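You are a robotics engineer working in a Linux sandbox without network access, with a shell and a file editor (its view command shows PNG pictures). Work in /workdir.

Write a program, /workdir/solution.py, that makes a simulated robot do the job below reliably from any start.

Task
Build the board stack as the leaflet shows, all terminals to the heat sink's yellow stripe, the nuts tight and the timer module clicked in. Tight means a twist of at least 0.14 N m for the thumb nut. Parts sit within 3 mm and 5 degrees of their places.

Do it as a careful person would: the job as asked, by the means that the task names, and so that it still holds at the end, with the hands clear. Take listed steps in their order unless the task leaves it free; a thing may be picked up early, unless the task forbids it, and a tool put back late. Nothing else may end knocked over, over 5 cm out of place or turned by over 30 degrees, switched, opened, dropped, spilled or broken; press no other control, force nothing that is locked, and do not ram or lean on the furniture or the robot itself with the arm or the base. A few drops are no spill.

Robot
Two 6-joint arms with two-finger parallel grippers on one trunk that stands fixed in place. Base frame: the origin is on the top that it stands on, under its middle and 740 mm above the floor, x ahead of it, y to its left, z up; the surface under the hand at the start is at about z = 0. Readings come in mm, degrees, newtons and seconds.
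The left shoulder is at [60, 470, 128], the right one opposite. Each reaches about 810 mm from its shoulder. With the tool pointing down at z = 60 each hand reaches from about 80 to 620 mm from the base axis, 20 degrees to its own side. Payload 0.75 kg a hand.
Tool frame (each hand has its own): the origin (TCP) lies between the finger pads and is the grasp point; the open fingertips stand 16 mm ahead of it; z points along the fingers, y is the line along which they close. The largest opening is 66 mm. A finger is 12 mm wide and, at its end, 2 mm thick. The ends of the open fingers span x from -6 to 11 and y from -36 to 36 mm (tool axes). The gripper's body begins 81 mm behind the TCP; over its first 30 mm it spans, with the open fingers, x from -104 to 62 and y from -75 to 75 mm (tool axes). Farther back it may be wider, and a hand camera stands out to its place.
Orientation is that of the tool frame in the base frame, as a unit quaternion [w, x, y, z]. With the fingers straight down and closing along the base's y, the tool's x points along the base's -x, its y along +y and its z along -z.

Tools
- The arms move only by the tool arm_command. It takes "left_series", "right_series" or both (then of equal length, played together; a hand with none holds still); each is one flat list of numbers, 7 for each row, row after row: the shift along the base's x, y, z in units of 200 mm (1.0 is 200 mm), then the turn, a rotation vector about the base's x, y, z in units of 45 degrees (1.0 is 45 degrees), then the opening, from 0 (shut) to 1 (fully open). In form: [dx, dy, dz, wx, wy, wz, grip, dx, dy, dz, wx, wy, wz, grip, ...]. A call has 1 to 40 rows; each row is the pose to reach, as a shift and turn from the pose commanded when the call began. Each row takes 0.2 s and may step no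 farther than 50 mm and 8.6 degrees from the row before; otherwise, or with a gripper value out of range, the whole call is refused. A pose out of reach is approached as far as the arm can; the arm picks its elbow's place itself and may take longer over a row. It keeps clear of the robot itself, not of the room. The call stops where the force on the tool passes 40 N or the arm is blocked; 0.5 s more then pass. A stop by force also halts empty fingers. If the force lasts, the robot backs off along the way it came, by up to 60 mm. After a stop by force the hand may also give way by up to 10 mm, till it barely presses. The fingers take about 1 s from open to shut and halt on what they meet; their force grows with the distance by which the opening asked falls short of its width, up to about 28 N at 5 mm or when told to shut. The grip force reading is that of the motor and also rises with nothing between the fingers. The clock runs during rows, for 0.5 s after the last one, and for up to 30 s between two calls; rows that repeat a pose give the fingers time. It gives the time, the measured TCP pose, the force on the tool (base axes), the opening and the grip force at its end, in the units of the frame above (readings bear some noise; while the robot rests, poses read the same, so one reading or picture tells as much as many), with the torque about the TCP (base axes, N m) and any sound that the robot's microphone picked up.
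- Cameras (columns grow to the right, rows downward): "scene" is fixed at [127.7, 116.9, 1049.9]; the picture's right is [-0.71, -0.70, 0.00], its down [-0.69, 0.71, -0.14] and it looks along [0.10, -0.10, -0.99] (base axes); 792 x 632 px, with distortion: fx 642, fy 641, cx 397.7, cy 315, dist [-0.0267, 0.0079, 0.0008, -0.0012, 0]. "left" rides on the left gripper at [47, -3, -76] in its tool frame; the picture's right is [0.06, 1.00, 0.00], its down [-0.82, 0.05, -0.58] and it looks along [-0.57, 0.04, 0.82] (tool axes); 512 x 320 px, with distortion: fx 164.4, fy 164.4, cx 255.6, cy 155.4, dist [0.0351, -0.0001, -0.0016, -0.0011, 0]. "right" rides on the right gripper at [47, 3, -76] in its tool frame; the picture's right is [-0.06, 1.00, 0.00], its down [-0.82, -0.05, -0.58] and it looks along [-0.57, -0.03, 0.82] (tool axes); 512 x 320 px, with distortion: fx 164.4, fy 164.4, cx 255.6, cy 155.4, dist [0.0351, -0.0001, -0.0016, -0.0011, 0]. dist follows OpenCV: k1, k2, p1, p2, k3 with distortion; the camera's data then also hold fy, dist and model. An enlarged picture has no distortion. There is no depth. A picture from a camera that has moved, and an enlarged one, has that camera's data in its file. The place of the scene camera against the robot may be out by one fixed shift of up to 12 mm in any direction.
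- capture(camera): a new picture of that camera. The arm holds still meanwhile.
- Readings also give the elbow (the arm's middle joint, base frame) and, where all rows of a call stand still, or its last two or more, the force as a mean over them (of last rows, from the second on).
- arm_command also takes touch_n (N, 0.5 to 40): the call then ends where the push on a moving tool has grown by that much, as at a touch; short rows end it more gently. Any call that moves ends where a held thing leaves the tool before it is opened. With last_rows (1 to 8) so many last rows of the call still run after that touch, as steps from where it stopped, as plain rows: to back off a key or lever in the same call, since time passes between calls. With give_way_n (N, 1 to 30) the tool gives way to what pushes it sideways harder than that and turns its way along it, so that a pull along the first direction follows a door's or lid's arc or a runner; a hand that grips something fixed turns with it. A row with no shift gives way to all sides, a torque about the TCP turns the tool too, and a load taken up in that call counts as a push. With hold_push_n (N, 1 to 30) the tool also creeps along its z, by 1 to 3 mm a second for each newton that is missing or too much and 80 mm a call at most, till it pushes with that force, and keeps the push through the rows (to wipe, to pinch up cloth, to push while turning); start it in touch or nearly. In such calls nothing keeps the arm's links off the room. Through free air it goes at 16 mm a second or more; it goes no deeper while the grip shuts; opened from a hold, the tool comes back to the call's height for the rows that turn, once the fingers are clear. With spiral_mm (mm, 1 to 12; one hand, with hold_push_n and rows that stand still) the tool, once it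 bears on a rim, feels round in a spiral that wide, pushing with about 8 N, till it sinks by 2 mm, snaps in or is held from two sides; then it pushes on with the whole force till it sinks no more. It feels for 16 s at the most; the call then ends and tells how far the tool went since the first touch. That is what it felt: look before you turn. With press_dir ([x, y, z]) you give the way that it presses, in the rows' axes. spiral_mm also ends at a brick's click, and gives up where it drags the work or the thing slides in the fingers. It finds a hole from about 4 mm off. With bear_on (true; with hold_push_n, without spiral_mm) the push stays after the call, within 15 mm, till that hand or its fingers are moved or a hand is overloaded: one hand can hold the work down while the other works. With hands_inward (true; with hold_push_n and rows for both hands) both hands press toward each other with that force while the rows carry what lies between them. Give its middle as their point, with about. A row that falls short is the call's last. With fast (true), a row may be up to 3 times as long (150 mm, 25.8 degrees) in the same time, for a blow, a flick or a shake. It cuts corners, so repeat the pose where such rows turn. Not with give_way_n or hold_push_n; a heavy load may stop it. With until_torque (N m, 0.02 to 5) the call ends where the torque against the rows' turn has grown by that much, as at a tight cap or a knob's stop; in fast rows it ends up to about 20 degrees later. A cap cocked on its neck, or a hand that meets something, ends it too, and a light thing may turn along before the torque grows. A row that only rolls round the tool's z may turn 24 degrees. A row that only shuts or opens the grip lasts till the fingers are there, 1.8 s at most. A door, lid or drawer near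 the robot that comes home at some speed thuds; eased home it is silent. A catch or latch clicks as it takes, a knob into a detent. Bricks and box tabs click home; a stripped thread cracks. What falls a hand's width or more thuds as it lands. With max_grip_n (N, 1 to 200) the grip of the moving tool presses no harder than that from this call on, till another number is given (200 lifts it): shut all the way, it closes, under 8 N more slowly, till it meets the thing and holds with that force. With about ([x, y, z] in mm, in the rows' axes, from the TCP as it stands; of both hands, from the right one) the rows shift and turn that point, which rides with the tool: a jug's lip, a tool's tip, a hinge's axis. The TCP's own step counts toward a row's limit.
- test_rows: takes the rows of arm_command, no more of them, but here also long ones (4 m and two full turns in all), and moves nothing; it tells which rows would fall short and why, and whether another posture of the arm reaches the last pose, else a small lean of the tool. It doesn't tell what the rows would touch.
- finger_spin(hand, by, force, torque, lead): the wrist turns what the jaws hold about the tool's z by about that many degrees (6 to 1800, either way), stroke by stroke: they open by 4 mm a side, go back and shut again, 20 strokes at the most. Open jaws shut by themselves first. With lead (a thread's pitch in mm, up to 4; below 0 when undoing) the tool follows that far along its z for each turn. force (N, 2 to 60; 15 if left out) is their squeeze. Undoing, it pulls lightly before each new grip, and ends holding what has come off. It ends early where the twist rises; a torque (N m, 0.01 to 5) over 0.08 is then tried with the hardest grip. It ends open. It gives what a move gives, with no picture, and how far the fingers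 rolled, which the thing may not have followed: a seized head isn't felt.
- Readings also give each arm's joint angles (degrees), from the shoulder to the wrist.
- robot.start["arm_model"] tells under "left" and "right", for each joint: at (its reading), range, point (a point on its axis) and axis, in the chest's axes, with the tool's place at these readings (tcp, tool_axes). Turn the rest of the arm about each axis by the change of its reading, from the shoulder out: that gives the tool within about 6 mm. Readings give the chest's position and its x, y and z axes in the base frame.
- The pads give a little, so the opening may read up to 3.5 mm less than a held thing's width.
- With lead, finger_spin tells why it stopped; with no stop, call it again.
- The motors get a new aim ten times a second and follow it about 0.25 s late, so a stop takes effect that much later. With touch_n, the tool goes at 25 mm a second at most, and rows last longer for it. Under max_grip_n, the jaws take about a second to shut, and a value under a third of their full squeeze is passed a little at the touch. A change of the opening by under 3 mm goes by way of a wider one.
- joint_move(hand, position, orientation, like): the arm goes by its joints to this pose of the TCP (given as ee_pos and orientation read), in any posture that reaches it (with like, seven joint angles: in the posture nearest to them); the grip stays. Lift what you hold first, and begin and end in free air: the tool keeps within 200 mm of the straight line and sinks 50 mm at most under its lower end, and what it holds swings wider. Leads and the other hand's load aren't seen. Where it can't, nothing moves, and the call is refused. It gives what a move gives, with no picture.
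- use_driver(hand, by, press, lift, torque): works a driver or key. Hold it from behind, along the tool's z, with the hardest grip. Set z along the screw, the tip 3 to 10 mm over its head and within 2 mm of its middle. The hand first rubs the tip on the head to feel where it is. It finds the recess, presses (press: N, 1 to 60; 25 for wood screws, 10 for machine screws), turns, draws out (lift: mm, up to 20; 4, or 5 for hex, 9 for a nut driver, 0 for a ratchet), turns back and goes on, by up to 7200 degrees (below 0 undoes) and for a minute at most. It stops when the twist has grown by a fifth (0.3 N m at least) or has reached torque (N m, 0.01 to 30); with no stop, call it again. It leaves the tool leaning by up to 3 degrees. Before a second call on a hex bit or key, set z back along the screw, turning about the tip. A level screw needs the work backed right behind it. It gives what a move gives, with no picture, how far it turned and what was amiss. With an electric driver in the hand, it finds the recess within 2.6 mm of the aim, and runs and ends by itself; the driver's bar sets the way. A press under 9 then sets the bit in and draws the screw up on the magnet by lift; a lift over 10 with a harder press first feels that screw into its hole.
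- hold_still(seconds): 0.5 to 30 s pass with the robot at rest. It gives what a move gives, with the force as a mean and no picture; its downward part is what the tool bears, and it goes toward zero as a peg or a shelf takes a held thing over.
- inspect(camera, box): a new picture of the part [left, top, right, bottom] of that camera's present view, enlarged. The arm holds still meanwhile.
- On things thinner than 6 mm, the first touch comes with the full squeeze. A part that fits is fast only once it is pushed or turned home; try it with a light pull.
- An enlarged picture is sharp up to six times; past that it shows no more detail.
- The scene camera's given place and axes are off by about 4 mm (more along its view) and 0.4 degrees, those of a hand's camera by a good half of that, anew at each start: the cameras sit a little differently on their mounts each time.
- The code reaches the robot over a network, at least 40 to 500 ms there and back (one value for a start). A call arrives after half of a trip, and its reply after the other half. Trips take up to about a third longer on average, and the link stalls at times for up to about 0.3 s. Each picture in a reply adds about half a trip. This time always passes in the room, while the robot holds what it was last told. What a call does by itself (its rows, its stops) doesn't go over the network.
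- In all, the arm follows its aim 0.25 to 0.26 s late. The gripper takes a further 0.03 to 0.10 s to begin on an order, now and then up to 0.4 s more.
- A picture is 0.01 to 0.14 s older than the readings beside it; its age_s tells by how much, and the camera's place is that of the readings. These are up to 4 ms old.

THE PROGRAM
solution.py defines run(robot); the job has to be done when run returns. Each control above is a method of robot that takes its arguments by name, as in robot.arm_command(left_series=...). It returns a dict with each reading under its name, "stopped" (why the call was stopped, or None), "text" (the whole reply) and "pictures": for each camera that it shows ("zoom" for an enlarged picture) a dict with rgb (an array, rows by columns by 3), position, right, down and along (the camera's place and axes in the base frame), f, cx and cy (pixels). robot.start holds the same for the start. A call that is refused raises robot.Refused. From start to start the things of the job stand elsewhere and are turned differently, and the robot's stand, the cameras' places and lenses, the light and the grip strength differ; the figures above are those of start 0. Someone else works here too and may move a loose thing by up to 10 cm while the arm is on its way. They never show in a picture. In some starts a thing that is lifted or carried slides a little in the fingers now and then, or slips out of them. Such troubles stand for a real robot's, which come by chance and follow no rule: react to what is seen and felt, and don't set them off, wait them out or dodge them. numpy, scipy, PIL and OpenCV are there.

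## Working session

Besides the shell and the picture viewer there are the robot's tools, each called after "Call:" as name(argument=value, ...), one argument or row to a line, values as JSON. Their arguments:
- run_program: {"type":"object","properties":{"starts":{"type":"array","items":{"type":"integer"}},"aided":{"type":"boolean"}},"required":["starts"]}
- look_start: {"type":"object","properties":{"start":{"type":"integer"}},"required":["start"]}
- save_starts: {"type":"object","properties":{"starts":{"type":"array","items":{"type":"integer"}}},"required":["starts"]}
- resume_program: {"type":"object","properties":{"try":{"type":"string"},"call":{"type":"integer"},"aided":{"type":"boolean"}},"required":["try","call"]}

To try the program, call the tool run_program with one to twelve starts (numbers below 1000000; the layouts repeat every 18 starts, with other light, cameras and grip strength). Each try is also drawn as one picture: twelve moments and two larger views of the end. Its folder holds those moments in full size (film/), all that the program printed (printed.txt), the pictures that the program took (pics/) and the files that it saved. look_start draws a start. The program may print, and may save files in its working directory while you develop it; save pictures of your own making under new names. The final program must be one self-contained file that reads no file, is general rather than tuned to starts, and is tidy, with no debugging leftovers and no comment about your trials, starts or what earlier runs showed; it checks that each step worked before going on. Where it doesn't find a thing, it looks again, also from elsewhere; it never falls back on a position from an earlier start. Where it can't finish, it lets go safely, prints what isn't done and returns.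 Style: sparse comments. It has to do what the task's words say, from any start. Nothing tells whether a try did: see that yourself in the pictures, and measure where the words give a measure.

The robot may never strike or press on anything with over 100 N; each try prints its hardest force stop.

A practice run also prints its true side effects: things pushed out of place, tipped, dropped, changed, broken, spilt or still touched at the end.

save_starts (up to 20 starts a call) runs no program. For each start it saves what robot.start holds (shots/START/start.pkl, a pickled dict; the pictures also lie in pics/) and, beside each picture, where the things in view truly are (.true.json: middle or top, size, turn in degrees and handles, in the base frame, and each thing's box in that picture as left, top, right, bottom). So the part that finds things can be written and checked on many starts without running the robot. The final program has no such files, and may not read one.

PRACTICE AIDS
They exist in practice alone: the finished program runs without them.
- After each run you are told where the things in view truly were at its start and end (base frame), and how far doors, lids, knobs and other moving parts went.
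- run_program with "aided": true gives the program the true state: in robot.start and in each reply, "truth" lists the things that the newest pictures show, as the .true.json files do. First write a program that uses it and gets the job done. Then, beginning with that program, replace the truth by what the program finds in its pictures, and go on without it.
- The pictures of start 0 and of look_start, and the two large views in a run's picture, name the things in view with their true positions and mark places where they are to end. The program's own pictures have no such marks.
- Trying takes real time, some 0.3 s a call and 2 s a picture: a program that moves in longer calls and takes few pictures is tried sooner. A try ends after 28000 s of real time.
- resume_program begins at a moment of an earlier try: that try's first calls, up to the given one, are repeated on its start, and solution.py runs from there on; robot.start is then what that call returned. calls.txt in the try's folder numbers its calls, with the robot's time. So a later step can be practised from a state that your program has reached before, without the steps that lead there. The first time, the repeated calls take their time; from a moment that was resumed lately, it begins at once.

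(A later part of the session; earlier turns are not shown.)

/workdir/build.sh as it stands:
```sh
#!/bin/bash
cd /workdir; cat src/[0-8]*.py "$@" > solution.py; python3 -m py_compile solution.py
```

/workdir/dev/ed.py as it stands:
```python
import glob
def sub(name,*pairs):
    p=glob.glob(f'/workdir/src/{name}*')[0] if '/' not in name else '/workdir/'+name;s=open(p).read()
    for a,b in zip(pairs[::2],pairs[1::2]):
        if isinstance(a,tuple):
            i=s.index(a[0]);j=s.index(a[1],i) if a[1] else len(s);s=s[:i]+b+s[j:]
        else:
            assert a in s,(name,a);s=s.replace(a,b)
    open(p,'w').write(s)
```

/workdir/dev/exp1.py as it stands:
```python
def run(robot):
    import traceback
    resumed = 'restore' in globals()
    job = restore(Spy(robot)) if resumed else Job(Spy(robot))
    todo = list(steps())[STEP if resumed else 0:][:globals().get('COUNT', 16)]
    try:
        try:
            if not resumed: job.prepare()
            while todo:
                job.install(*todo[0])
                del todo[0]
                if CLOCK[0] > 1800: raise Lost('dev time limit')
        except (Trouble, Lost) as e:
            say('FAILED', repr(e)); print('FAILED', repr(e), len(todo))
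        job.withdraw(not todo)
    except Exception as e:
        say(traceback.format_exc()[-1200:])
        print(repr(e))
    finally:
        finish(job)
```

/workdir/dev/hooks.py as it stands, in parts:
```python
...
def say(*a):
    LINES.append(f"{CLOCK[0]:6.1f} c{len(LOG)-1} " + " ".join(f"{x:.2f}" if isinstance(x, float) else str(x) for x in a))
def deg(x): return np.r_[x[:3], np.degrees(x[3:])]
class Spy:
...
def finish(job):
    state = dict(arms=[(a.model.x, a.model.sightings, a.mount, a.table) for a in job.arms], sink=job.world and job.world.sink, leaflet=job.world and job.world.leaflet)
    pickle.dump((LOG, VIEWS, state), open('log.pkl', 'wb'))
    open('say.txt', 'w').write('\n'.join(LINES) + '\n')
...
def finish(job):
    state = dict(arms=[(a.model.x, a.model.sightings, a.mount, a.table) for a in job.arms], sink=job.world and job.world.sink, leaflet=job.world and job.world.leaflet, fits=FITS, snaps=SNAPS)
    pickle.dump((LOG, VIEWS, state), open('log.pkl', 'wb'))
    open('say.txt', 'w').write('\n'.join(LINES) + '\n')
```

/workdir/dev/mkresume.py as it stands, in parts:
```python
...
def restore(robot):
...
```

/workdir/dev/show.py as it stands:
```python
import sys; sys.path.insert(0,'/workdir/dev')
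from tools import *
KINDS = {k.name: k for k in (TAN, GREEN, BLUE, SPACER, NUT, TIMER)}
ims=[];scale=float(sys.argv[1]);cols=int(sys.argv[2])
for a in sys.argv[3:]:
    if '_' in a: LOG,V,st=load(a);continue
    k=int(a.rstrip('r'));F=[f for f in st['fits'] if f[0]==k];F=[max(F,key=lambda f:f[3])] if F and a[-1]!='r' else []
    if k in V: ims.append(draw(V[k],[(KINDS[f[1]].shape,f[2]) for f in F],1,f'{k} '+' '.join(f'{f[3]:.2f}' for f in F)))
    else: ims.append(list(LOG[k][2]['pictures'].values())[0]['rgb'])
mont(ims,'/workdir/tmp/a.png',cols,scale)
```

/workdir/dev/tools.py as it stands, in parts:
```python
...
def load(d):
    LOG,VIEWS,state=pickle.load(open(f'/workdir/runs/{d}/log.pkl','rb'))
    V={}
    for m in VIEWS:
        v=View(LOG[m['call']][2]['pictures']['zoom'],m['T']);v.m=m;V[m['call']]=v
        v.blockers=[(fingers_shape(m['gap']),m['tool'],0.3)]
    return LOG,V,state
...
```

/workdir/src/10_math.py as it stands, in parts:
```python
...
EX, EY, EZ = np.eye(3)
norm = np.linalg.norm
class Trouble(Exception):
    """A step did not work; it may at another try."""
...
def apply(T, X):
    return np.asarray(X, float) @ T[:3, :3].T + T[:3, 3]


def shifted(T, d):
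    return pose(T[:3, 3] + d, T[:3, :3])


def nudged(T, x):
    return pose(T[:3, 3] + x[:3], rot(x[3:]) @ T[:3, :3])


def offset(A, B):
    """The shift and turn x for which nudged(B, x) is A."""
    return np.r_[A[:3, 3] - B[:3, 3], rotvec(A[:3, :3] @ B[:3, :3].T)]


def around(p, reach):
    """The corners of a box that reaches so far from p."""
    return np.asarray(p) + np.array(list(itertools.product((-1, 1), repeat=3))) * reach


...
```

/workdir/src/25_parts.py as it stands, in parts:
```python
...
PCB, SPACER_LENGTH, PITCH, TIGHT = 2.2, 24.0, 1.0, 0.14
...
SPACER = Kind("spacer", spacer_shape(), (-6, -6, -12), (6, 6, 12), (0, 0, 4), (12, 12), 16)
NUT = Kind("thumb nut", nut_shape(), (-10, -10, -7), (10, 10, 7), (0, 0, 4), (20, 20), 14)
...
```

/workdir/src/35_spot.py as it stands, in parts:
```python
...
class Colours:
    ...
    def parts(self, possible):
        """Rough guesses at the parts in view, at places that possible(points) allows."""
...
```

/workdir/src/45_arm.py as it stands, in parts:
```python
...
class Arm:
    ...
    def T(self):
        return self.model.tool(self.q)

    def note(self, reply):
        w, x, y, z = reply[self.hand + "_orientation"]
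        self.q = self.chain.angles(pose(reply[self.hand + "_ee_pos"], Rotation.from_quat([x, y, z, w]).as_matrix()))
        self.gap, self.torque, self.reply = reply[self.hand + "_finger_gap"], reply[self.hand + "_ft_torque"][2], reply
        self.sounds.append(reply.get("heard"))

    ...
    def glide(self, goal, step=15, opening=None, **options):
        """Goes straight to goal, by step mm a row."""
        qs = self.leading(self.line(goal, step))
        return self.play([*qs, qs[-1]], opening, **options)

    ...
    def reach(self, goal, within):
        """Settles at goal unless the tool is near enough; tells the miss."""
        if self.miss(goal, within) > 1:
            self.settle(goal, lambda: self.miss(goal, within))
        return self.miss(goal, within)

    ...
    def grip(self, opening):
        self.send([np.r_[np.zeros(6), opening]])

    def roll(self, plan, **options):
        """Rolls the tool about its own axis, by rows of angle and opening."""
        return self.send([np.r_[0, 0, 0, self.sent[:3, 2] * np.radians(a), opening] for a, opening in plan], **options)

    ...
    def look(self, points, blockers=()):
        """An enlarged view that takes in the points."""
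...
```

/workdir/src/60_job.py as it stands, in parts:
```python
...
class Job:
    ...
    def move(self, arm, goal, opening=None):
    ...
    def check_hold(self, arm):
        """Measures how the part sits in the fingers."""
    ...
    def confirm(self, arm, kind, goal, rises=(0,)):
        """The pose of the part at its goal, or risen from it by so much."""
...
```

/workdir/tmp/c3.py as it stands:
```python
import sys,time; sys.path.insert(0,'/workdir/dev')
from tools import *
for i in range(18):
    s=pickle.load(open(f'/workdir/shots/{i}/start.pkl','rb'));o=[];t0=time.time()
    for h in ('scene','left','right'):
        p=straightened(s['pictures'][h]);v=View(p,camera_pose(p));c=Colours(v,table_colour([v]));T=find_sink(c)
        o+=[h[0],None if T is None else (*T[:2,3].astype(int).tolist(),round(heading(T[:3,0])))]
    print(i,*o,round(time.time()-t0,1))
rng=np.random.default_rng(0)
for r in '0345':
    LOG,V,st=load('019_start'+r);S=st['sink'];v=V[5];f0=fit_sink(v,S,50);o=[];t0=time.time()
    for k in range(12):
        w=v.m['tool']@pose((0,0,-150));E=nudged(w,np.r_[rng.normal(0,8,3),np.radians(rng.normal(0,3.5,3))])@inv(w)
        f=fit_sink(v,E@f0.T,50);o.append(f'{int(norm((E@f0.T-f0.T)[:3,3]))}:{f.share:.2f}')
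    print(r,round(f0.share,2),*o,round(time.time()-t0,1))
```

```bash
cd /workdir; python3 - <<'EOF'
import sys; sys.path.insert(0,'/workdir/dev')
from ed import sub
sub('35','''    for up, x, y in sorted(itertools.product((0, -1, 1), repeat=3), key=norm):
        start = nudged(guess, np.array([0, 0, up / 4, x / 700, y / 700, 0]) * doubt)
''','''    for up, x, y, z in sorted(itertools.product((0, -1, 1), repeat=4), key=norm)[:int(1.6 * doubt)]:
        start = nudged(guess, np.array([0, 0, up / 4, x / 700, y / 700, z / 600]) * doubt)
''')
sub('60','''        for eye, roll in (((-40, 90, 300), 0), ((-50, 30, 250), -100), ((-20, 60, 270), 70), ((-60, 270, 330), 0)):
''','''        for eye, roll in 3 * (((-40, 90, 300), 0), ((-50, 30, 250), -100), ((-20, 60, 270), 70), ((-60, 270, 330), 0)):
''','''        if sightings < 2:
            raise Trouble("the heat sink was not made out from the hand")
''','''            if sightings == 4:
                return
        raise Trouble("the heat sink was not made out from the hand")
''')
EOF
sed -i 's/^for i in range(18):/for i in range(0):/' tmp/c3.py; python3 tmp/c3.py; awk '$1>45 && $1<96' runs/019_start9/say.txt | cut -c1-190;  awk '$1>65 && $1<84' runs/019_start6/say.txt | cut -c1-150; python3 dev/show.py 0.9 3 019_start9 34 36 40
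```

```text
0 0.96 15:0.96 32:0.96 20:0.96 44:0.96 27:0.96 15:0.96 45:0.96 11:0.96 28:0.96 22:0.96 29:0.96 47:0.96 2.6
3 0.95 50:0.96 6:0.95 39:0.95 4:0.96 36:0.96 44:0.96 17:0.95 15:0.96 27:0.95 25:0.95 41:0.95 32:0.96 4.0
4 0.97 33:0.97 16:0.97 53:0.97 23:0.97 13:0.97 54:0.45 19:0.97 28:0.97 51:0.97 38:0.97 45:0.98 33:0.97 22.4
5 0.96 70:0.96 47:0.96 46:0.96 59:0.45 33:0.96 11:0.96 27:0.96 17:0.89 26:0.96 48:0.96 33:0.96 29:0.96 15.6
  46.5 c33   move left [457. 320.  52.] [ 1.47  0.76 -2.61 -0.01  0.04 -0.2 ]
  48.9 c34   settle [ 0.5  0.3 -2.8 -0.2  0.2 -0.2] elbow 75
  48.9 c35   saw tan[446. 316.]
  48.9 c35   examined [445.4 316.5   7.9] yaw -100.1 tilt 14.4 0.97/221 TRUTH stacking board [448.0, 313.0, 16.0] yaw -100.0 tilt 14
  50.8 c36   glide [-0.2 -0.2 -3.3 -0.1  0.2 -0.2] F [-1.2, 0.2, 1.3] gap 65.90
  52.3 c37   grip 0.00 -> 57.30 21.50
  54.4 c38   glide [ 1.2 -0.1 -0.5 -0.1  0.1  0.1] F [-1.1, -0.9, -4.6] gap 51.40
  57.9 c39   move left [358.  -2. 147.] [ 1.28  0.21  2.66 -0.17  0.02  0.08]
  57.9 c40 TROUBLE Trouble('the tan board does not sit right in the fingers') 0.27/51 0.27/51 0.25/46 0.26/49 0.21/47 0.25/41 0.29/57 0.31/45 0.35/63 0.27/32
  59.7 c41   glide [ 0.9 -0.6 -0.9 -0.2  0.2 -0.1] F [-1.3, 1.0, -4.2] gap 51.20
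  63.2 c42   move left [449. 321.  53.] [ 0.97  0.15  0.11 -0.07 -0.29 -0.07]
  63.2 c43   held [-3.2  -1.08 16.74] tilt 42.88 0.24/42 0.23/47 0.31/55 0.24/42 0.31/69 0.31/51 0.95/197 0.33/53 0.47/79 0.31/42
  66.8 c44   settle [ 1.5  0.7  0.6  0.1 -0.4 -0.2] elbow 81
  68.4 c45   glide [ 0.3 -0.1  1.3 -0.1  0.1 -0. ] F [0.9, 0.8, 4.4] gap 51.20
  69.4 c46   grip 65.20 -> 65.60 0.10
  70.6 c47   glide [-1.4  0.5 -5.4 -0.   0.7 -0.5] F [-0.8, -1.1, -2.7] gap 65.60
  70.6 c47   plan tan board [446. 316.   8.] left 2.12  leans 24 20 [358.  -2.  53.]
  72.0 c48   move left [462. 333. 100.] [-0.04 -0.46 -4.09 -0.19  0.45  0.14]
  72.0 c49   saw tan[446. 316.]
  72.0 c49   examined [445.6 317.1   7.8] yaw -100.2 tilt 14.3 0.95/229 TRUTH stacking board [448.0, 314.0, 16.0] yaw -100.0 tilt 14
  72.0 c49   plan tan board [446. 317.   8.] left 2.55  leans 17 10 [358.  -4.  54.]
  74.1 c50   move left [457. 319.  53.] [-0.66  0.54 -2.13 -0.12  0.38  0.24]
  76.5 c51   settle [ 0.4 -0.1 -1.4 -0.   0.2 -0.2] elbow 73
  76.5 c52   saw tan[446. 317.]
  76.5 c52   examined [445.4 317.    7.8] yaw -100.2 tilt 14.4 0.96/194 TRUTH stacking board [448.0, 314.0, 16.0] yaw -100.0 tilt 14
  78.3 c53   glide [-0.5  0.3 -1.5 -0.1  0.1 -0.1] F [1.3, -0.5, 1.6] gap 65.60
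  80.0 c54   grip 0.00 -> 51.50 21.70
  81.7 c55   glide [ 1.   0.4 -2.8  0.3  0.3  0.3] F [-0.1, -0.9, -4.9] gap 51.50
  85.1 c56   move left [358.  -4. 148.] [-1.11 -0.14  2.54 -0.17 -0.18  0.18]
  85.1 c57   held [ 1.16 -1.11 18.14] tilt 9.87 0.93/154 0.95/157 0.92/153
  90.2 c59   settle [ 0.2  0.2  1.  -0.3 -0.   0.1] elbow 42
  92.0 c60   glide [-0.2  0.1  0.3 -0.3 -0.2  0.1] F [0.9, -1.6, 1.7] gap 51.50
  93.8 c61 STOPPED arm_command stopped in row 7 (left hand): the force on the tool passed its limit at 52 N (the readings are from after the stop); the commanded pose is now the measured one
  93.8 c61   glide [ 0.3 -0.7 51.4 -2.9 -1.7 -0.2] F [-4.7, 6.8, -1.8] gap 51.50
  94.8 c62   grip 63.50 -> 63.50 0.10
  65.5 c37   grip 0.00 -> 51.00 32.50
  67.4 c38   glide [ 0.5 -0.5 -2.  -0.1  0.3 -0.3] F [0.0, -0.9, -4.6] gap 51.00
  70.5 c39   move left [360.  79. 148.] [ 0.15 -0.56  2.16 -0.42 -0.4   0.04]
  70.5 c40   held [ 3.69  1.06 20.  ] tilt 0.22 0.96/149 0.96/149 0.79/127
  74.0 c41   settle [ 0.2  0.1  4.3 -0.5 -0.5 -0.2] elbow 61
  76.4 c42   glide [ 0.9 -0.2  0.7 -0.1 -0.4  0.2] F [0.7, -1.0, 1.2] gap 51.00
  78.4 c43 STOPPED arm_command stopped in row 6 (left hand): the force on the tool passed its limit at 52 N (the readings are from after the stop); th
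  78.4 c43   glide [ 1.1 -0.4 49.2 -2.1 -1.4 -0. ] F [-2.3, 3.1, -2.3] gap 51.80
  79.7 c44   grip 63.80 -> 63.90 0.00
  81.2 c45   glide [-0.3  1.  -9.7  1.   0.6  0.2] F [-0.1, -0.2, -3.6] gap 63.90
  81.2 c46   confirmed [-0.19 -0.65 -0.5  -0.29 -0.1   0.1 ] 0.95/191
  83.2 c48 sink 0.97 218 off [-0.07 -0.43  0.05  0.23  0.1  -0.14] res [-0.06  0.48  0.   -0.15 -0.06  0.12]
  83.2 c48 DONE 0 tan board
  83.2 c48 STEP 1 spacer (-63, 22, 46.2)
  83.2 c48   plan spacer [213.  84.  14.] left 0.06  leans 0 0 [382. 142.  61.]Traceback (most recent call last):
  File "/workdir/dev/show.py", line 9, in <module>
    else: ims.append(list(LOG[k][2]['pictures'].values())[0]['rgb'])
                     ~~~~~~~~~~~~~~~~~~~~~~~~~~~~~~~~~~~~^^^
IndexError: list index out of range
```

View /workdir/tmp/a.png

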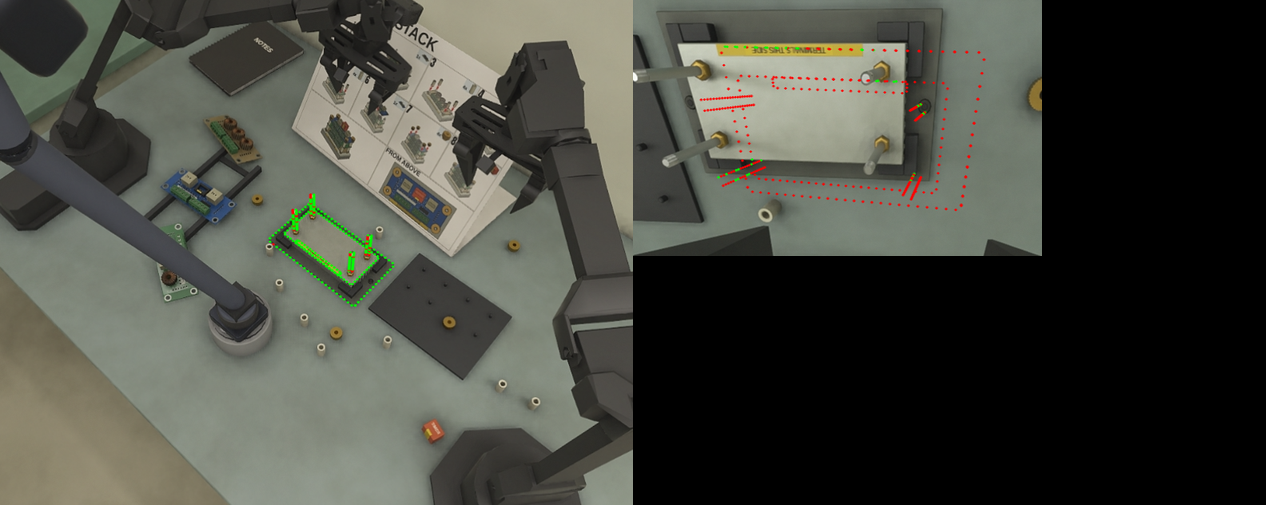

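```bash
cd /workdir; python3 dev/mkresume.py 019_start6 0; python3 - <<'EOF'
import pickle,numpy as np
LOG,V,st=pickle.load(open('/workdir/runs/019_start6/log.pkl','rb'))
k=LOG[43][1];print((np.array(k['left_series']).reshape(-1,7)*[200,200,200,45,45,45,66]).round(1))
open('/workdir/tmp/e.py','w').write(f'''
def run(robot):
    job=restore(Spy(robot));arm=job.arms[0]
    T0=arm.T
    r=job.robot.arm_command(left_series={k['left_series']},touch_n=15);arm.note(r)
    print(r['stopped'],deg(offset(arm.T,T0)),r['left_ft_force'],r['left_ft_torque'])
    arm.look(apply(arm.T,around((0,0,20),(80,40,10))))
    print([t for t in LOG[-1][2]['truth'] if 'board' in t['name'] or 'sink' in t['name']][:3])
    finish(job)
''')
EOF
./build.sh dev/hooks.py tmp/snap.py tmp/e.py; rm -f tmp/a.png
```

```text
resume at call 30
[[  1.1   0.1  -8.3  -0.   -0.4  -0.1   0. ]
 [  1.   -0.  -17.4  -0.   -0.3  -0.    0. ]
 [  1.1   0.1 -26.4   0.   -0.3   0.    0. ]
 [  1.2   0.2 -35.4   0.   -0.2   0.1   0. ]
 [  1.2   0.3 -44.4   0.1  -0.1   0.2   0. ]
 [  1.3   0.4 -53.5   0.1  -0.1   0.3   0. ]
 [  1.3   0.4 -53.5   0.1  -0.1   0.3   0. ]]
```

Call:
resume_program(
  try="019_start6",
  call=42,
  aided=true,
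)

```text
start 6: the program ran to its end; ended at 79 s after 2 calls; force stops 0; side effects: stack brown is still touched; picture: runs/020_start6/film.png
truly, at the start (base frame, mm): stacking board middle [404.0, 259.0, 19.0], turned -122.0 degrees; stacking board middle [239.0, 334.0, 18.0], turned 64.0 degrees; stacking board middle [314.0, 487.0, 18.0], turned 135.0 degrees; spacer middle [272.0, -15.0, 12.0], turned -68.0 degrees; spacer middle [418.0, -253.0, 18.0], turned 178.0 degrees; spacer middle [456.0, 18.0, 12.0], turned -1.0 degrees; spacer middle [309.0, -173.0, 18.0], turned 156.0 degrees; spacer middle [533.0, -134.0, 12.0], turned 151.0 degrees; spacer middle [207.0, -153.0, 12.0], turned 141.0 degrees; spacer middle [211.0, 91.0, 12.0], turned 62.0 degrees; spacer middle [180.0, -111.0, 12.0], turned 111.0 degrees; thumb nut middle [211.0, -275.0, 7.0], turned -37.0 degrees; thumb nut middle [255.0, -234.0, 7.0], turned 64.0 degrees; thumb nut middle [459.0, 55.0, 7.0], turned -155.0 degrees; thumb nut middle [463.0, -299.0, 7.0], turned -178.0 degrees; timer module middle [399.0, -292.0, 14.0], turned -105.0 degrees
truly, at the end (base frame, mm): stacking board middle [358.0, 90.0, 95.0], turned -90.0 degrees; stacking board middle [239.0, 334.0, 18.0], turned 64.0 degrees; stacking board middle [314.0, 487.0, 18.0], turned 135.0 degrees; spacer middle [272.0, -15.0, 12.0], turned -68.0 degrees; spacer middle [418.0, -253.0, 18.0], turned 178.0 degrees; spacer middle [456.0, 18.0, 12.0], turned -1.0 degrees; spacer middle [309.0, -173.0, 18.0], turned 156.0 degrees; spacer middle [207.0, -153.0, 12.0], turned 141.0 degrees; spacer middle [211.0, 91.0, 12.0], turned 62.0 degrees; spacer middle [180.0, -111.0, 12.0], turned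 111.0 degrees; thumb nut middle [211.0, -275.0, 7.0], turned -37.0 degrees; thumb nut middle [255.0, -234.0, 7.0], turned 64.0 degrees; thumb nut middle [459.0, 55.0, 7.0], turned -155.0 degrees; thumb nut middle [463.0, -299.0, 7.0], turned -178.0 degrees; timer module middle [399.0, -292.0, 14.0], turned -105.0 degrees; heat sink middle [358.0, 90.0, 49.0], turned -90.0 degrees
stopped in row 2 (left hand): the force on the tool changed by as much as was asked; the commanded pose now lies on the row's line, as far along as the tool got [-0.5   0.74 -2.15  0.18  0.32 -0.09] [-2.9, 3.7, -2.8] [-0.14, -0.05, -0.02]
[{'name': 'stacking board', 'centre': [358.0, 90.0, 95.0], 'size': [140.0, 58.0, 17.0], 'yaw': -90.0, 'tilt': 0, 'foot_top_z': [85.0, 104.0]}, {'name': 'stacking board', 'centre': [239.0, 334.0, 18.0], 'size': [140.0, 58.0, 18.0], 'yaw': 64.0, 'tilt': 7, 'foot_top_z': [0.0, 37.0]}, {'name': 'stacking board', 'centre': [314.0, 487.0, 18.0], 'size': [140.0, 58.0, 18.0], 'yaw': 135.0, 'tilt': 9, 'foot_top_z': [0.0, 35.0]}]
```

```bash
cd /workdir; cat > tmp/e.py <<'EOF'
def run(robot):
    job=restore(Spy(robot));arm=job.arms[0]
    T0=arm.T
    r=job.robot.arm_command(left_series=[0]*35,hold_push_n=6,spiral_mm=2,press_dir=[0,0,-1]);arm.note(r)
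    print(r['t'],r['stopped'],deg(offset(arm.T,T0)),r['left_ft_force'],r['left_ft_torque'])
    arm.look(apply(arm.T,around((0,0,20),(80,40,10))))
    print([t for t in LOG[-1][2]['truth'] if 'board' in t['name'] or 'sink' in t['name']][:1])
    finish(job)
EOF
./build.sh dev/hooks.py tmp/snap.py tmp/e.py
```

```text
(no output)
```

Call:
resume_program(
  try="019_start6",
  call=42,
  aided=true,
)

```text
start 6: the program ran to its end; ended at 84 s after 2 calls; force stops 0; side effects: stack brown is still touched; picture: runs/021_start6/film.png
truly, at the start (base frame, mm): stacking board middle [404.0, 259.0, 19.0], turned -122.0 degrees; stacking board middle [239.0, 334.0, 18.0], turned 64.0 degrees; stacking board middle [314.0, 487.0, 18.0], turned 135.0 degrees; spacer middle [272.0, -15.0, 12.0], turned -68.0 degrees; spacer middle [418.0, -253.0, 18.0], turned 178.0 degrees; spacer middle [456.0, 18.0, 12.0], turned -1.0 degrees; spacer middle [309.0, -173.0, 18.0], turned 156.0 degrees; spacer middle [533.0, -134.0, 12.0], turned 151.0 degrees; spacer middle [207.0, -153.0, 12.0], turned 141.0 degrees; spacer middle [211.0, 91.0, 12.0], turned 62.0 degrees; spacer middle [180.0, -111.0, 12.0], turned 111.0 degrees; thumb nut middle [211.0, -275.0, 7.0], turned -37.0 degrees; thumb nut middle [255.0, -234.0, 7.0], turned 64.0 degrees; thumb nut middle [459.0, 55.0, 7.0], turned -155.0 degrees; thumb nut middle [463.0, -299.0, 7.0], turned -178.0 degrees; timer module middle [399.0, -292.0, 14.0], turned -105.0 degrees
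truly, at the end (base frame, mm): stacking board middle [359.0, 89.0, 41.0], turned -90.0 degrees; stacking board middle [239.0, 334.0, 18.0], turned 64.0 degrees; stacking board middle [314.0, 487.0, 18.0], turned 135.0 degrees; spacer middle [272.0, -15.0, 12.0], turned -68.0 degrees; spacer middle [418.0, -253.0, 18.0], turned 178.0 degrees; spacer middle [456.0, 18.0, 12.0], turned -1.0 degrees; spacer middle [309.0, -173.0, 18.0], turned 156.0 degrees; spacer middle [207.0, -153.0, 12.0], turned 141.0 degrees; spacer middle [211.0, 91.0, 12.0], turned 62.0 degrees; spacer middle [180.0, -111.0, 12.0], turned 111.0 degrees; thumb nut middle [211.0, -275.0, 7.0], turned -37.0 degrees; thumb nut middle [255.0, -234.0, 7.0], turned 64.0 degrees; thumb nut middle [459.0, 55.0, 7.0], turned -155.0 degrees; thumb nut middle [463.0, -299.0, 7.0], turned -178.0 degrees; timer module middle [399.0, -292.0, 14.0], turned -105.0 degrees; heat sink middle [359.0, 89.0, 49.0], turned -90.0 degrees
83.5 stopped in row 5 (left hand): it sank and bears again, or is held from two sides; the commanded pose is now the measured one [  1.15  -1.06 -55.98   0.53   0.83  -0.38] [2.3, -3.3, 5.0] [0.29, 0.0, 0.01]
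[{'name': 'stacking board', 'centre': [359.0, 89.0, 41.0], 'size': [140.0, 58.0, 17.0], 'yaw': -90.0, 'tilt': 0, 'foot_top_z': [32.0, 50.0]}]
```

```bash
cd /workdir; cat > dev/l.sh <<'EOF'
#!/bin/bash
# l.sh RUN c0 c1 [width]
awk -v a=$2 -v b=$3 '{c=substr($2,2)+0} c>=a && c<=b' /workdir/runs/$1/say.txt | sed -E 's/ +/ /g; s/\[ /[/g; s/arm_command stopped //' | cut -c1-${4:-130}
EOF
chmod +x dev/l.sh; dev/l.sh 019_start9 97 104; echo; dev/l.sh 019_start0 162 169; echo; dev/l.sh 019_start8 50 70; python3 dev/show.py 0.6 4 019_start0 169 019_start3 254 019_start5 301 019_start9 104
```

```text
 137.0 c97 grip 0.00 -> 10.80 21.80
 138.6 c98 glide [0.7 0.1 -5.6 0.6 0.5 -0. ] F [0.2, -0.3, -3.8] gap 10.80
 145.7 c99 move left [385. 62. 149.] [0.32 0.21 0.5 0.04 -0.26 -0.11]
 145.7 c100 held [4.15 0.13 12.76] tilt 57.19 0.78/58 0.62/46 0.82/61
 148.4 c101 settle [0.3 -0.2 -0.8 0.2 -0.4 -0.1] elbow 68
 150.2 c102 glide [0.1 0.8 -1.6 0.1 -0.4 -0. ] F [-0.1, 0.4, 1.2] gap 10.80
 152.0 c103 glide [0.7 -0.7 22.2 -1.4 -0.6 0.1] F [-6.9, 15.7, 22.3] gap 10.90
 152.0 c104 TROUBLE Trouble('the spacer does not sit right in the fingers') 0.46/28 0.30/19 0.43/19 0.48/32 0.34/24 0.41/11 0.38/1

 250.4 c162 glide [-0.4 0.5 -7. 0.9 0.5 -0.2] F [0.1, -0.3, -3.3] gap 10.50
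 250.4 c163 held [5.92 -0.24 -10.01] tilt 17.27 0.42/37 0.67/60 0.39/35 0.46/41 0.47/40 0.35/31 0.40/36 0.28/25 0.38/33 0.35/15
 250.4 c164 pinpoint [-0.79 1.02 -0.01 0. 0. 0. ]
 257.1 c166 settle [0.9 -1.5 4. -0.5 -0.5 0.1] elbow 84
 259.2 c167 glide [1.3 0.2 -3. 0.1 0.3 0.1] F [1.7, -1.9, 4.1] gap 10.40
 261.1 c168 glide [1.4 -2.7 12.1 -1.4 -0.8 0.2] F [-2.1, 1.8, 20.3] gap 8.40
 261.1 c169 TROUBLE Trouble('the spacer does not sit right in the fingers') 0.33/25 0.34/26 0.24/18 0.33/12 0.28/21 0.41/27 0.33/2

 95.4 c50 glide [0.2 1.4 -7.1 0.8 0.3 0.1] F [-0.3, 0.2, -3.8] gap 63.60
 95.4 c51 confirmed [-0.39 0.16 -0.96 -0.08 0.03 -0.11] 0.92/149
 97.6 c53 sink 0.98 165 off [0.05 0.39 -0.13 0.29 -0.07 -0.02] res [0.07 0.37 0. -0.23 0.05 0.02]
 97.6 c53 DONE 0 tan board
 97.6 c53 STEP 1 spacer (-63, 22, 46.2)
 97.6 c53 plan spacer [229. 46. 14.] left 0.97 leans 10 10 [330. 1. 61.]
 100.9 c54 move left [229. 50. 84.] [2.45 -1.57 2.48 -0.33 -0.12 0.35]
 100.9 c55 saw spa[229. 49.]
 100.9 c55 fit_part spacer 0.80 72 [228.8 50.6 14.9] yaw -0.0 tilt 0.7 TRUTH spacer [229.0, 50.0, 12.0] yaw -25.0 tilt 0
 100.9 c55 examined [228.8 50.6 14.9] yaw -0.0 tilt 0.7 TRUTH spacer [229.0, 50.0, 12.0] yaw -25.0 tilt 0
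 100.9 c55 plan spacer [229. 51. 15.] left 0.95 leans 10 10 [330. 1. 61.]
 103.5 c56 move left [229. 50. 57.] [-0.39 1.69 -0.06 0.07 -0.02 0.37]
 106.3 c57 settle [0.2 1.9 -0.3 0.1 0.1 0. ] elbow 87
 106.3 c58 saw spa[229. 51.]
 106.3 c58 examined [228.6 50.8 14.1] yaw 0.2 tilt 0.9 0.83/74 TRUTH spacer [229.0, 50.0, 12.0] yaw -25.0 tilt 0
 109.0 c59 glide [-1.3 0.5 -1. 0.1 0.2 -0.3] F [0.2, 0.5, 2.2] gap 28.00
 110.6 c60 grip 0.00 -> 10.70 24.10
 112.3 c61 glide [-0.4 2.4 -3.2 0.3 0.1 0.4] F [0.0, 0.4, -3.3] gap 10.70
 114.8 c62 move left [330. 1. 153.] [-2.48 0.66 -0.97 0.1 -0. 0.04]
 114.8 c63 held [2.96 0.06 15.55] tilt 9.50 0.76/54 0.77/55 0.64/47
 118.5 c64 settle [-0.8 1.1 2.3 -0.1 -0.2 0.2] elbow 49
 120.8 c65 glide [0.2 -1.4 7.1 -0.9 -0.1 -0.1] F [-1.5, 1.3, 10.9] gap 10.70
 122.5 c66 glide [1.2 1.2 -3.4 0.4 -0.2 0.1] F [-1.7, 2.1, -2.8] gap 11.00
 122.5 c67 held [3.78 0.05 15.11] tilt 17.28 0.35/25 0.37/25 0.75/56 0.39/28 0.27/18 0.76/58 0.35/25 0.47/37 0.59/24 0.31/24
 122.5 c68 pinpoint [-0.08 0.51 -0. 0. 0. 0. ]
```

View /workdir/tmp/a.png

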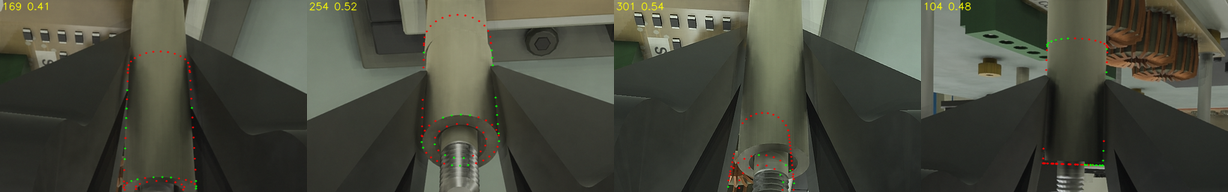

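```bash
cd /workdir; dev/l.sh 019_start8 69 94 100;  python3 dev/show.py 0.6 4 019_start8 63 67 68 73 78 83 88 
```

```text
 133.1 c71 settle [-0.7 1.4 -1.6 0.2 0.2 0. ] elbow 59
 135.1 c72 glide [0.1 -2.1 6.3 -0.8 -0.2 0.2] F [1.7, -0.2, 15.3] gap 11.00
 136.9 c73 glide [-0.1 -0.4 -0.7 -0.1 -0.1 -0.1] F [-4.1, 7.6, -2.9] gap 10.70
 136.9 c74 held [4.25 -0.02 15.03] tilt 25.68 0.46/34 0.32/23 0.73/55 0.40/32 0.40/27 0.77/58 0.35/2
 136.9 c75 pinpoint [-0.28 0.06 -0. 0. 0. 0. ]
 142.4 c76 settle [-0. 0.3 -3. 0.4 0. 0. ] elbow 68
 144.4 c77 glide [1.3 -2.6 8.1 -1. -0.4 0.2] F [0.9, -0.1, 12.5] gap 10.70
 146.4 c78 glide [-0.3 -0.7 -0.7 -0.1 -0.2 0.2] F [-5.4, 7.6, -3.6] gap 10.70
 146.4 c79 held [4.4 0.01 14.79] tilt 25.44 0.73/55 0.73/55 0.75/56 0.75/56 0.41/33 0.46/36 0.35/28 
 146.4 c80 pinpoint [-0.01 -0. -0. 0. 0. 0. ]
 151.8 c81 settle [-1. 1.3 -3.9 0.7 0.2 -0.1] elbow 68
 153.8 c82 glide [0.5 -1.7 6.2 -0.8 -0. -0.1] F [0.0, 2.5, 9.8] gap 10.70
 155.7 c83 glide [0.1 -0.8 0.9 -0.1 -0. -0. ] F [-5.0, 8.2, -3.9] gap 10.70
 155.7 c84 held [4.72 0.02 14.66] tilt 31.17 0.50/39 0.34/26 0.75/57 0.46/36 0.36/30 0.73/58 0.41/33
 155.7 c85 pinpoint [0.19 -0.66 -0. 0. 0. 0. ]
 163.9 c87 settle [-1.1 0.1 -0. 0.2 -0.1 -0.2] elbow 74
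 166.1 c88 glide [0. -1.1 6.2 -1. -0.2 0.4] F [-1.7, 3.6, 13.3] gap 10.70
 168.4 c89 glide [0.5 -0.2 0.1 -0.1 -0.1 0. ] F [-5.1, 8.5, -2.7] gap 10.70
 168.4 c90 held [5.03 -0.03 14.23] tilt 34.17 0.71/55 0.43/34 0.71/55 0.70/54 0.37/30 0.57/42 0.38/3
 168.4 c91 pinpoint [0.41 -0.12 -0. 0. 0. 0. ]
 174.1 c92 settle [-0.2 -0.4 0.4 -0.1 -0.1 -0.3] elbow 76
 176.3 c93 glide [1.4 -3.3 8. -1.4 -0.3 0.3] F [1.5, 0.4, 12.1] gap 10.70
 178.7 c94 glide [-0.5 -0.9 0.7 -0.1 -0.2 0.2] F [-4.8, 7.7, -2.8] gap 10.70
 178.7 c94 TROUBLE Trouble('the spacer would not go on') Traceback (most recent call last):
  File "/workdir/dev/show.py", line 9, in <module>
    else: ims.append(list(LOG[k][2]['pictures'].values())[0]['rgb'])
                     ~~~~~~~~~~~~~~~~~~~~~~~~~~~~~~~~~~~~^^^
IndexError: list index out of range
```

```bash
cd /workdir; sed -i "s/    else: ims.append(list/    elif LOG[k][2].get('pictures'): ims.append(list/" dev/show.py; python3 dev/show.py 0.8 3 019_start8 63 67 68 53 127 129; dev/l.sh 019_start8 0 30 150 | grep -E "sink|fingers"; dev/l.sh 019_start8 119 126
```

```text
 0.0 c1 fingers left True [2.37 1.05 -3.14]
 6.5 c5 sink 0.96 362 off [3.86 6.3 1.36 0.78 0.74 2.5 ] res [-0.02 0.03 -0.03 -0.01 -0.01 -0.01]
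 12.7 c8 sink 0.96 285 off [-1.17 -0.93 0.4 -0.26 -0.07 -0.11] res [0.02 -0. -0.01 0. 0. 0.01]
 19.3 c11 sink 0.94 319 off [0.06 -0.4 -0.34 -0.15 -0.14 0.08] res [0.12 0. 0.15 0.06 0.04 -0.04]
 23.7 c14 sink 0.98 324 off [0.56 0.41 -1.52 -0.02 -0.01 -0.03] res [-0.06 -0.2 0.65 0.04 0.07 -0. ]
 23.7 c15 fingers right True [2.88 0.97 -0.17]
 31.7 c19 sink 0.97 366 off [5.5 -2.8 -0.62 -1.03 -1.03 0.57] res [-0.01 -0.02 -0.02 0.01 -0. -0. ]
 38.0 c22 sink 0.97 286 off [-0.29 -0.73 -0. 0.08 -0.14 0.13] res [-0. 0.07 0. -0.01 0. -0.03]
 44.1 c25 sink 0.97 326 off [0.09 0.18 -0.43 0.09 -0.12 -0.01] res [0.09 0.03 0.17 -0.03 0.04 0. ]
 48.6 c28 sink 1.00 331 off [-0.26 -0.36 -1.39 -0.02 -0.01 -0.03] res [0.02 0.23 0.53 -0.03 0.02 0.01]
 223.6 c119 move right [330. 2. 153.] [-0.77 0.09 -0.23 0.04 -0.25 -0.06]
 223.6 c120 held [3.11 0.14 14.81] tilt 9.34 0.86/66 0.83/64 0.69/53
 227.2 c121 settle [-0.2 -0.9 -1.3 -0.2 -0.1 -0.2] elbow 47
 229.2 c122 glide [0.1 -0.5 1. -0.1 -0.2 0.2] F [1.3, 1.1, 3.9] gap 11.40
 231.6 c123 glide [0.4 0.3 0.6 0.2 -0.2 -0.1] F [1.9, 2.3, 8.4] gap 11.40
 231.6 c124 held [3.11 0.13 14.79] tilt 9.21 0.87/55 0.89/56 0.83/53
 235.4 c125 grip 23.40 -> 23.30 0.00
 237.4 c126 glide [1.8 0.2 -9.2 -1.1 0.4 -0.1] F [0.4, 0.6, -3.8] gap 23.30
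```

View /workdir/tmp/a.png

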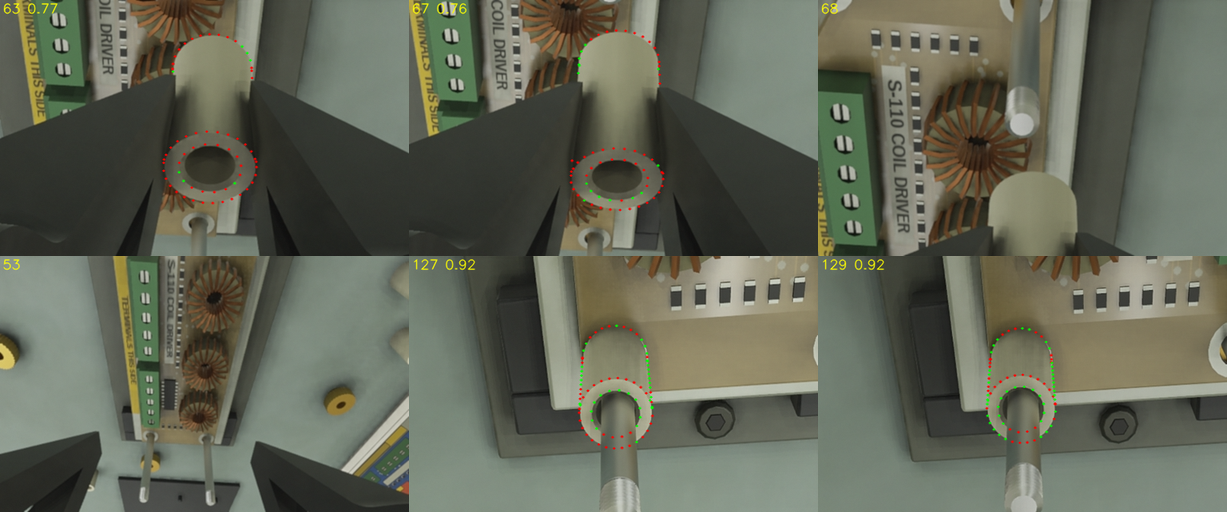

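```bash
cd /workdir; python3 - <<'EOF'
import sys; sys.path.insert(0,'/workdir/dev')
from ed import sub
sub('60',('''            arm.glide(shifted(end, (entry - 8) * EZ), 4)
            if arm.T''','    def start_nut'),'''            arm.glide(shifted(end, (entry - 7) * EZ), 4)
            if arm.T[2, 3] < end[2, 3] + entry - 3.5:
                arm.glide(shifted(end, EZ), 10, touch_n=12)
            for _ in range(2):
                if arm.T[2, 3] > end[2, 3] + 6:
                    arm.seek(6, 2.5)
            if arm.T[2, 3] < end[2, 3] + 6:
                if part.kind.is_board:
                    return
                self.check_hold(arm)
                if norm(offset(arm.T @ part.T, goal)[:3] * (1, 1, 0.2)) < 3.5:
                    return

''',
('''        if arm.reach(pick, (1.5''','''        self.world.parts.remove(part)
        part.home'''),'''        for higher in (0, 1, 2.5):
            if arm.reach(shifted(pick, higher * way), (1.5, 2.5, 2.5) if kind is NUT else (2.2, 2.2, 2.5)) > 2:
                raise Trouble(f"the fingers did not get round the {kind.name}")
            arm.grip(0)
            if arm.gap < move.width + 2.5:
                break
            arm.grip(opening)
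        if not -4.5 < arm.gap - move.width < 2.5:
            raise Trouble(f"the fingers missed the {kind.name}")
''',
'''np.hypot(x, y) > 4 or not -3 < z < max(rises) + 2.5:''','''np.hypot(x, y) > 4.5 or not -5 < z < max(rises) + 4:''',
'''        self.confirm(arm, NUT, goal)
        if twist <= TIGHT:
''','''        if self.confirm(arm, NUT, goal, (0, 3))[2, 3] > goal[2, 3] + 2.5 or twist <= TIGHT:
''',
'''            arm.roll([(0, 0)] * 5, hold_push_n=20, spiral_mm=3)
''','''            arm.seek(20, 3)
''')
sub('45','''    def spin(self, by):''','''    def seek(self, push, width):
        """Bears down and feels round for the way in, then pushes on till the part sinks no more."""
        self.roll([(0, self.opening)] * 5, hold_push_n=push, spiral_mm=width, press_dir=[0, 0, -1])

    def spin(self, by):''')
sub('50','''    point = kind.grip * (1, 1, np.cos(np.radians(lean))) if kind is SPACER else kind.grip
''','''    point = kind.grip * (1, 1, np.cos(np.radians(lean))) if kind is SPACER else kind.grip
    point = point + kind.is_board * 0.06 * abs(lean) * EZ
''')
EOF
./build.sh; python3 dev/lint.py; ./build.sh dev/hooks.py dev/exp1.py
```

```text
unused globals ['OTHER', 'run', 'wrap']
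unused attrs ['error']
unknown attrs []
long lines 18
```

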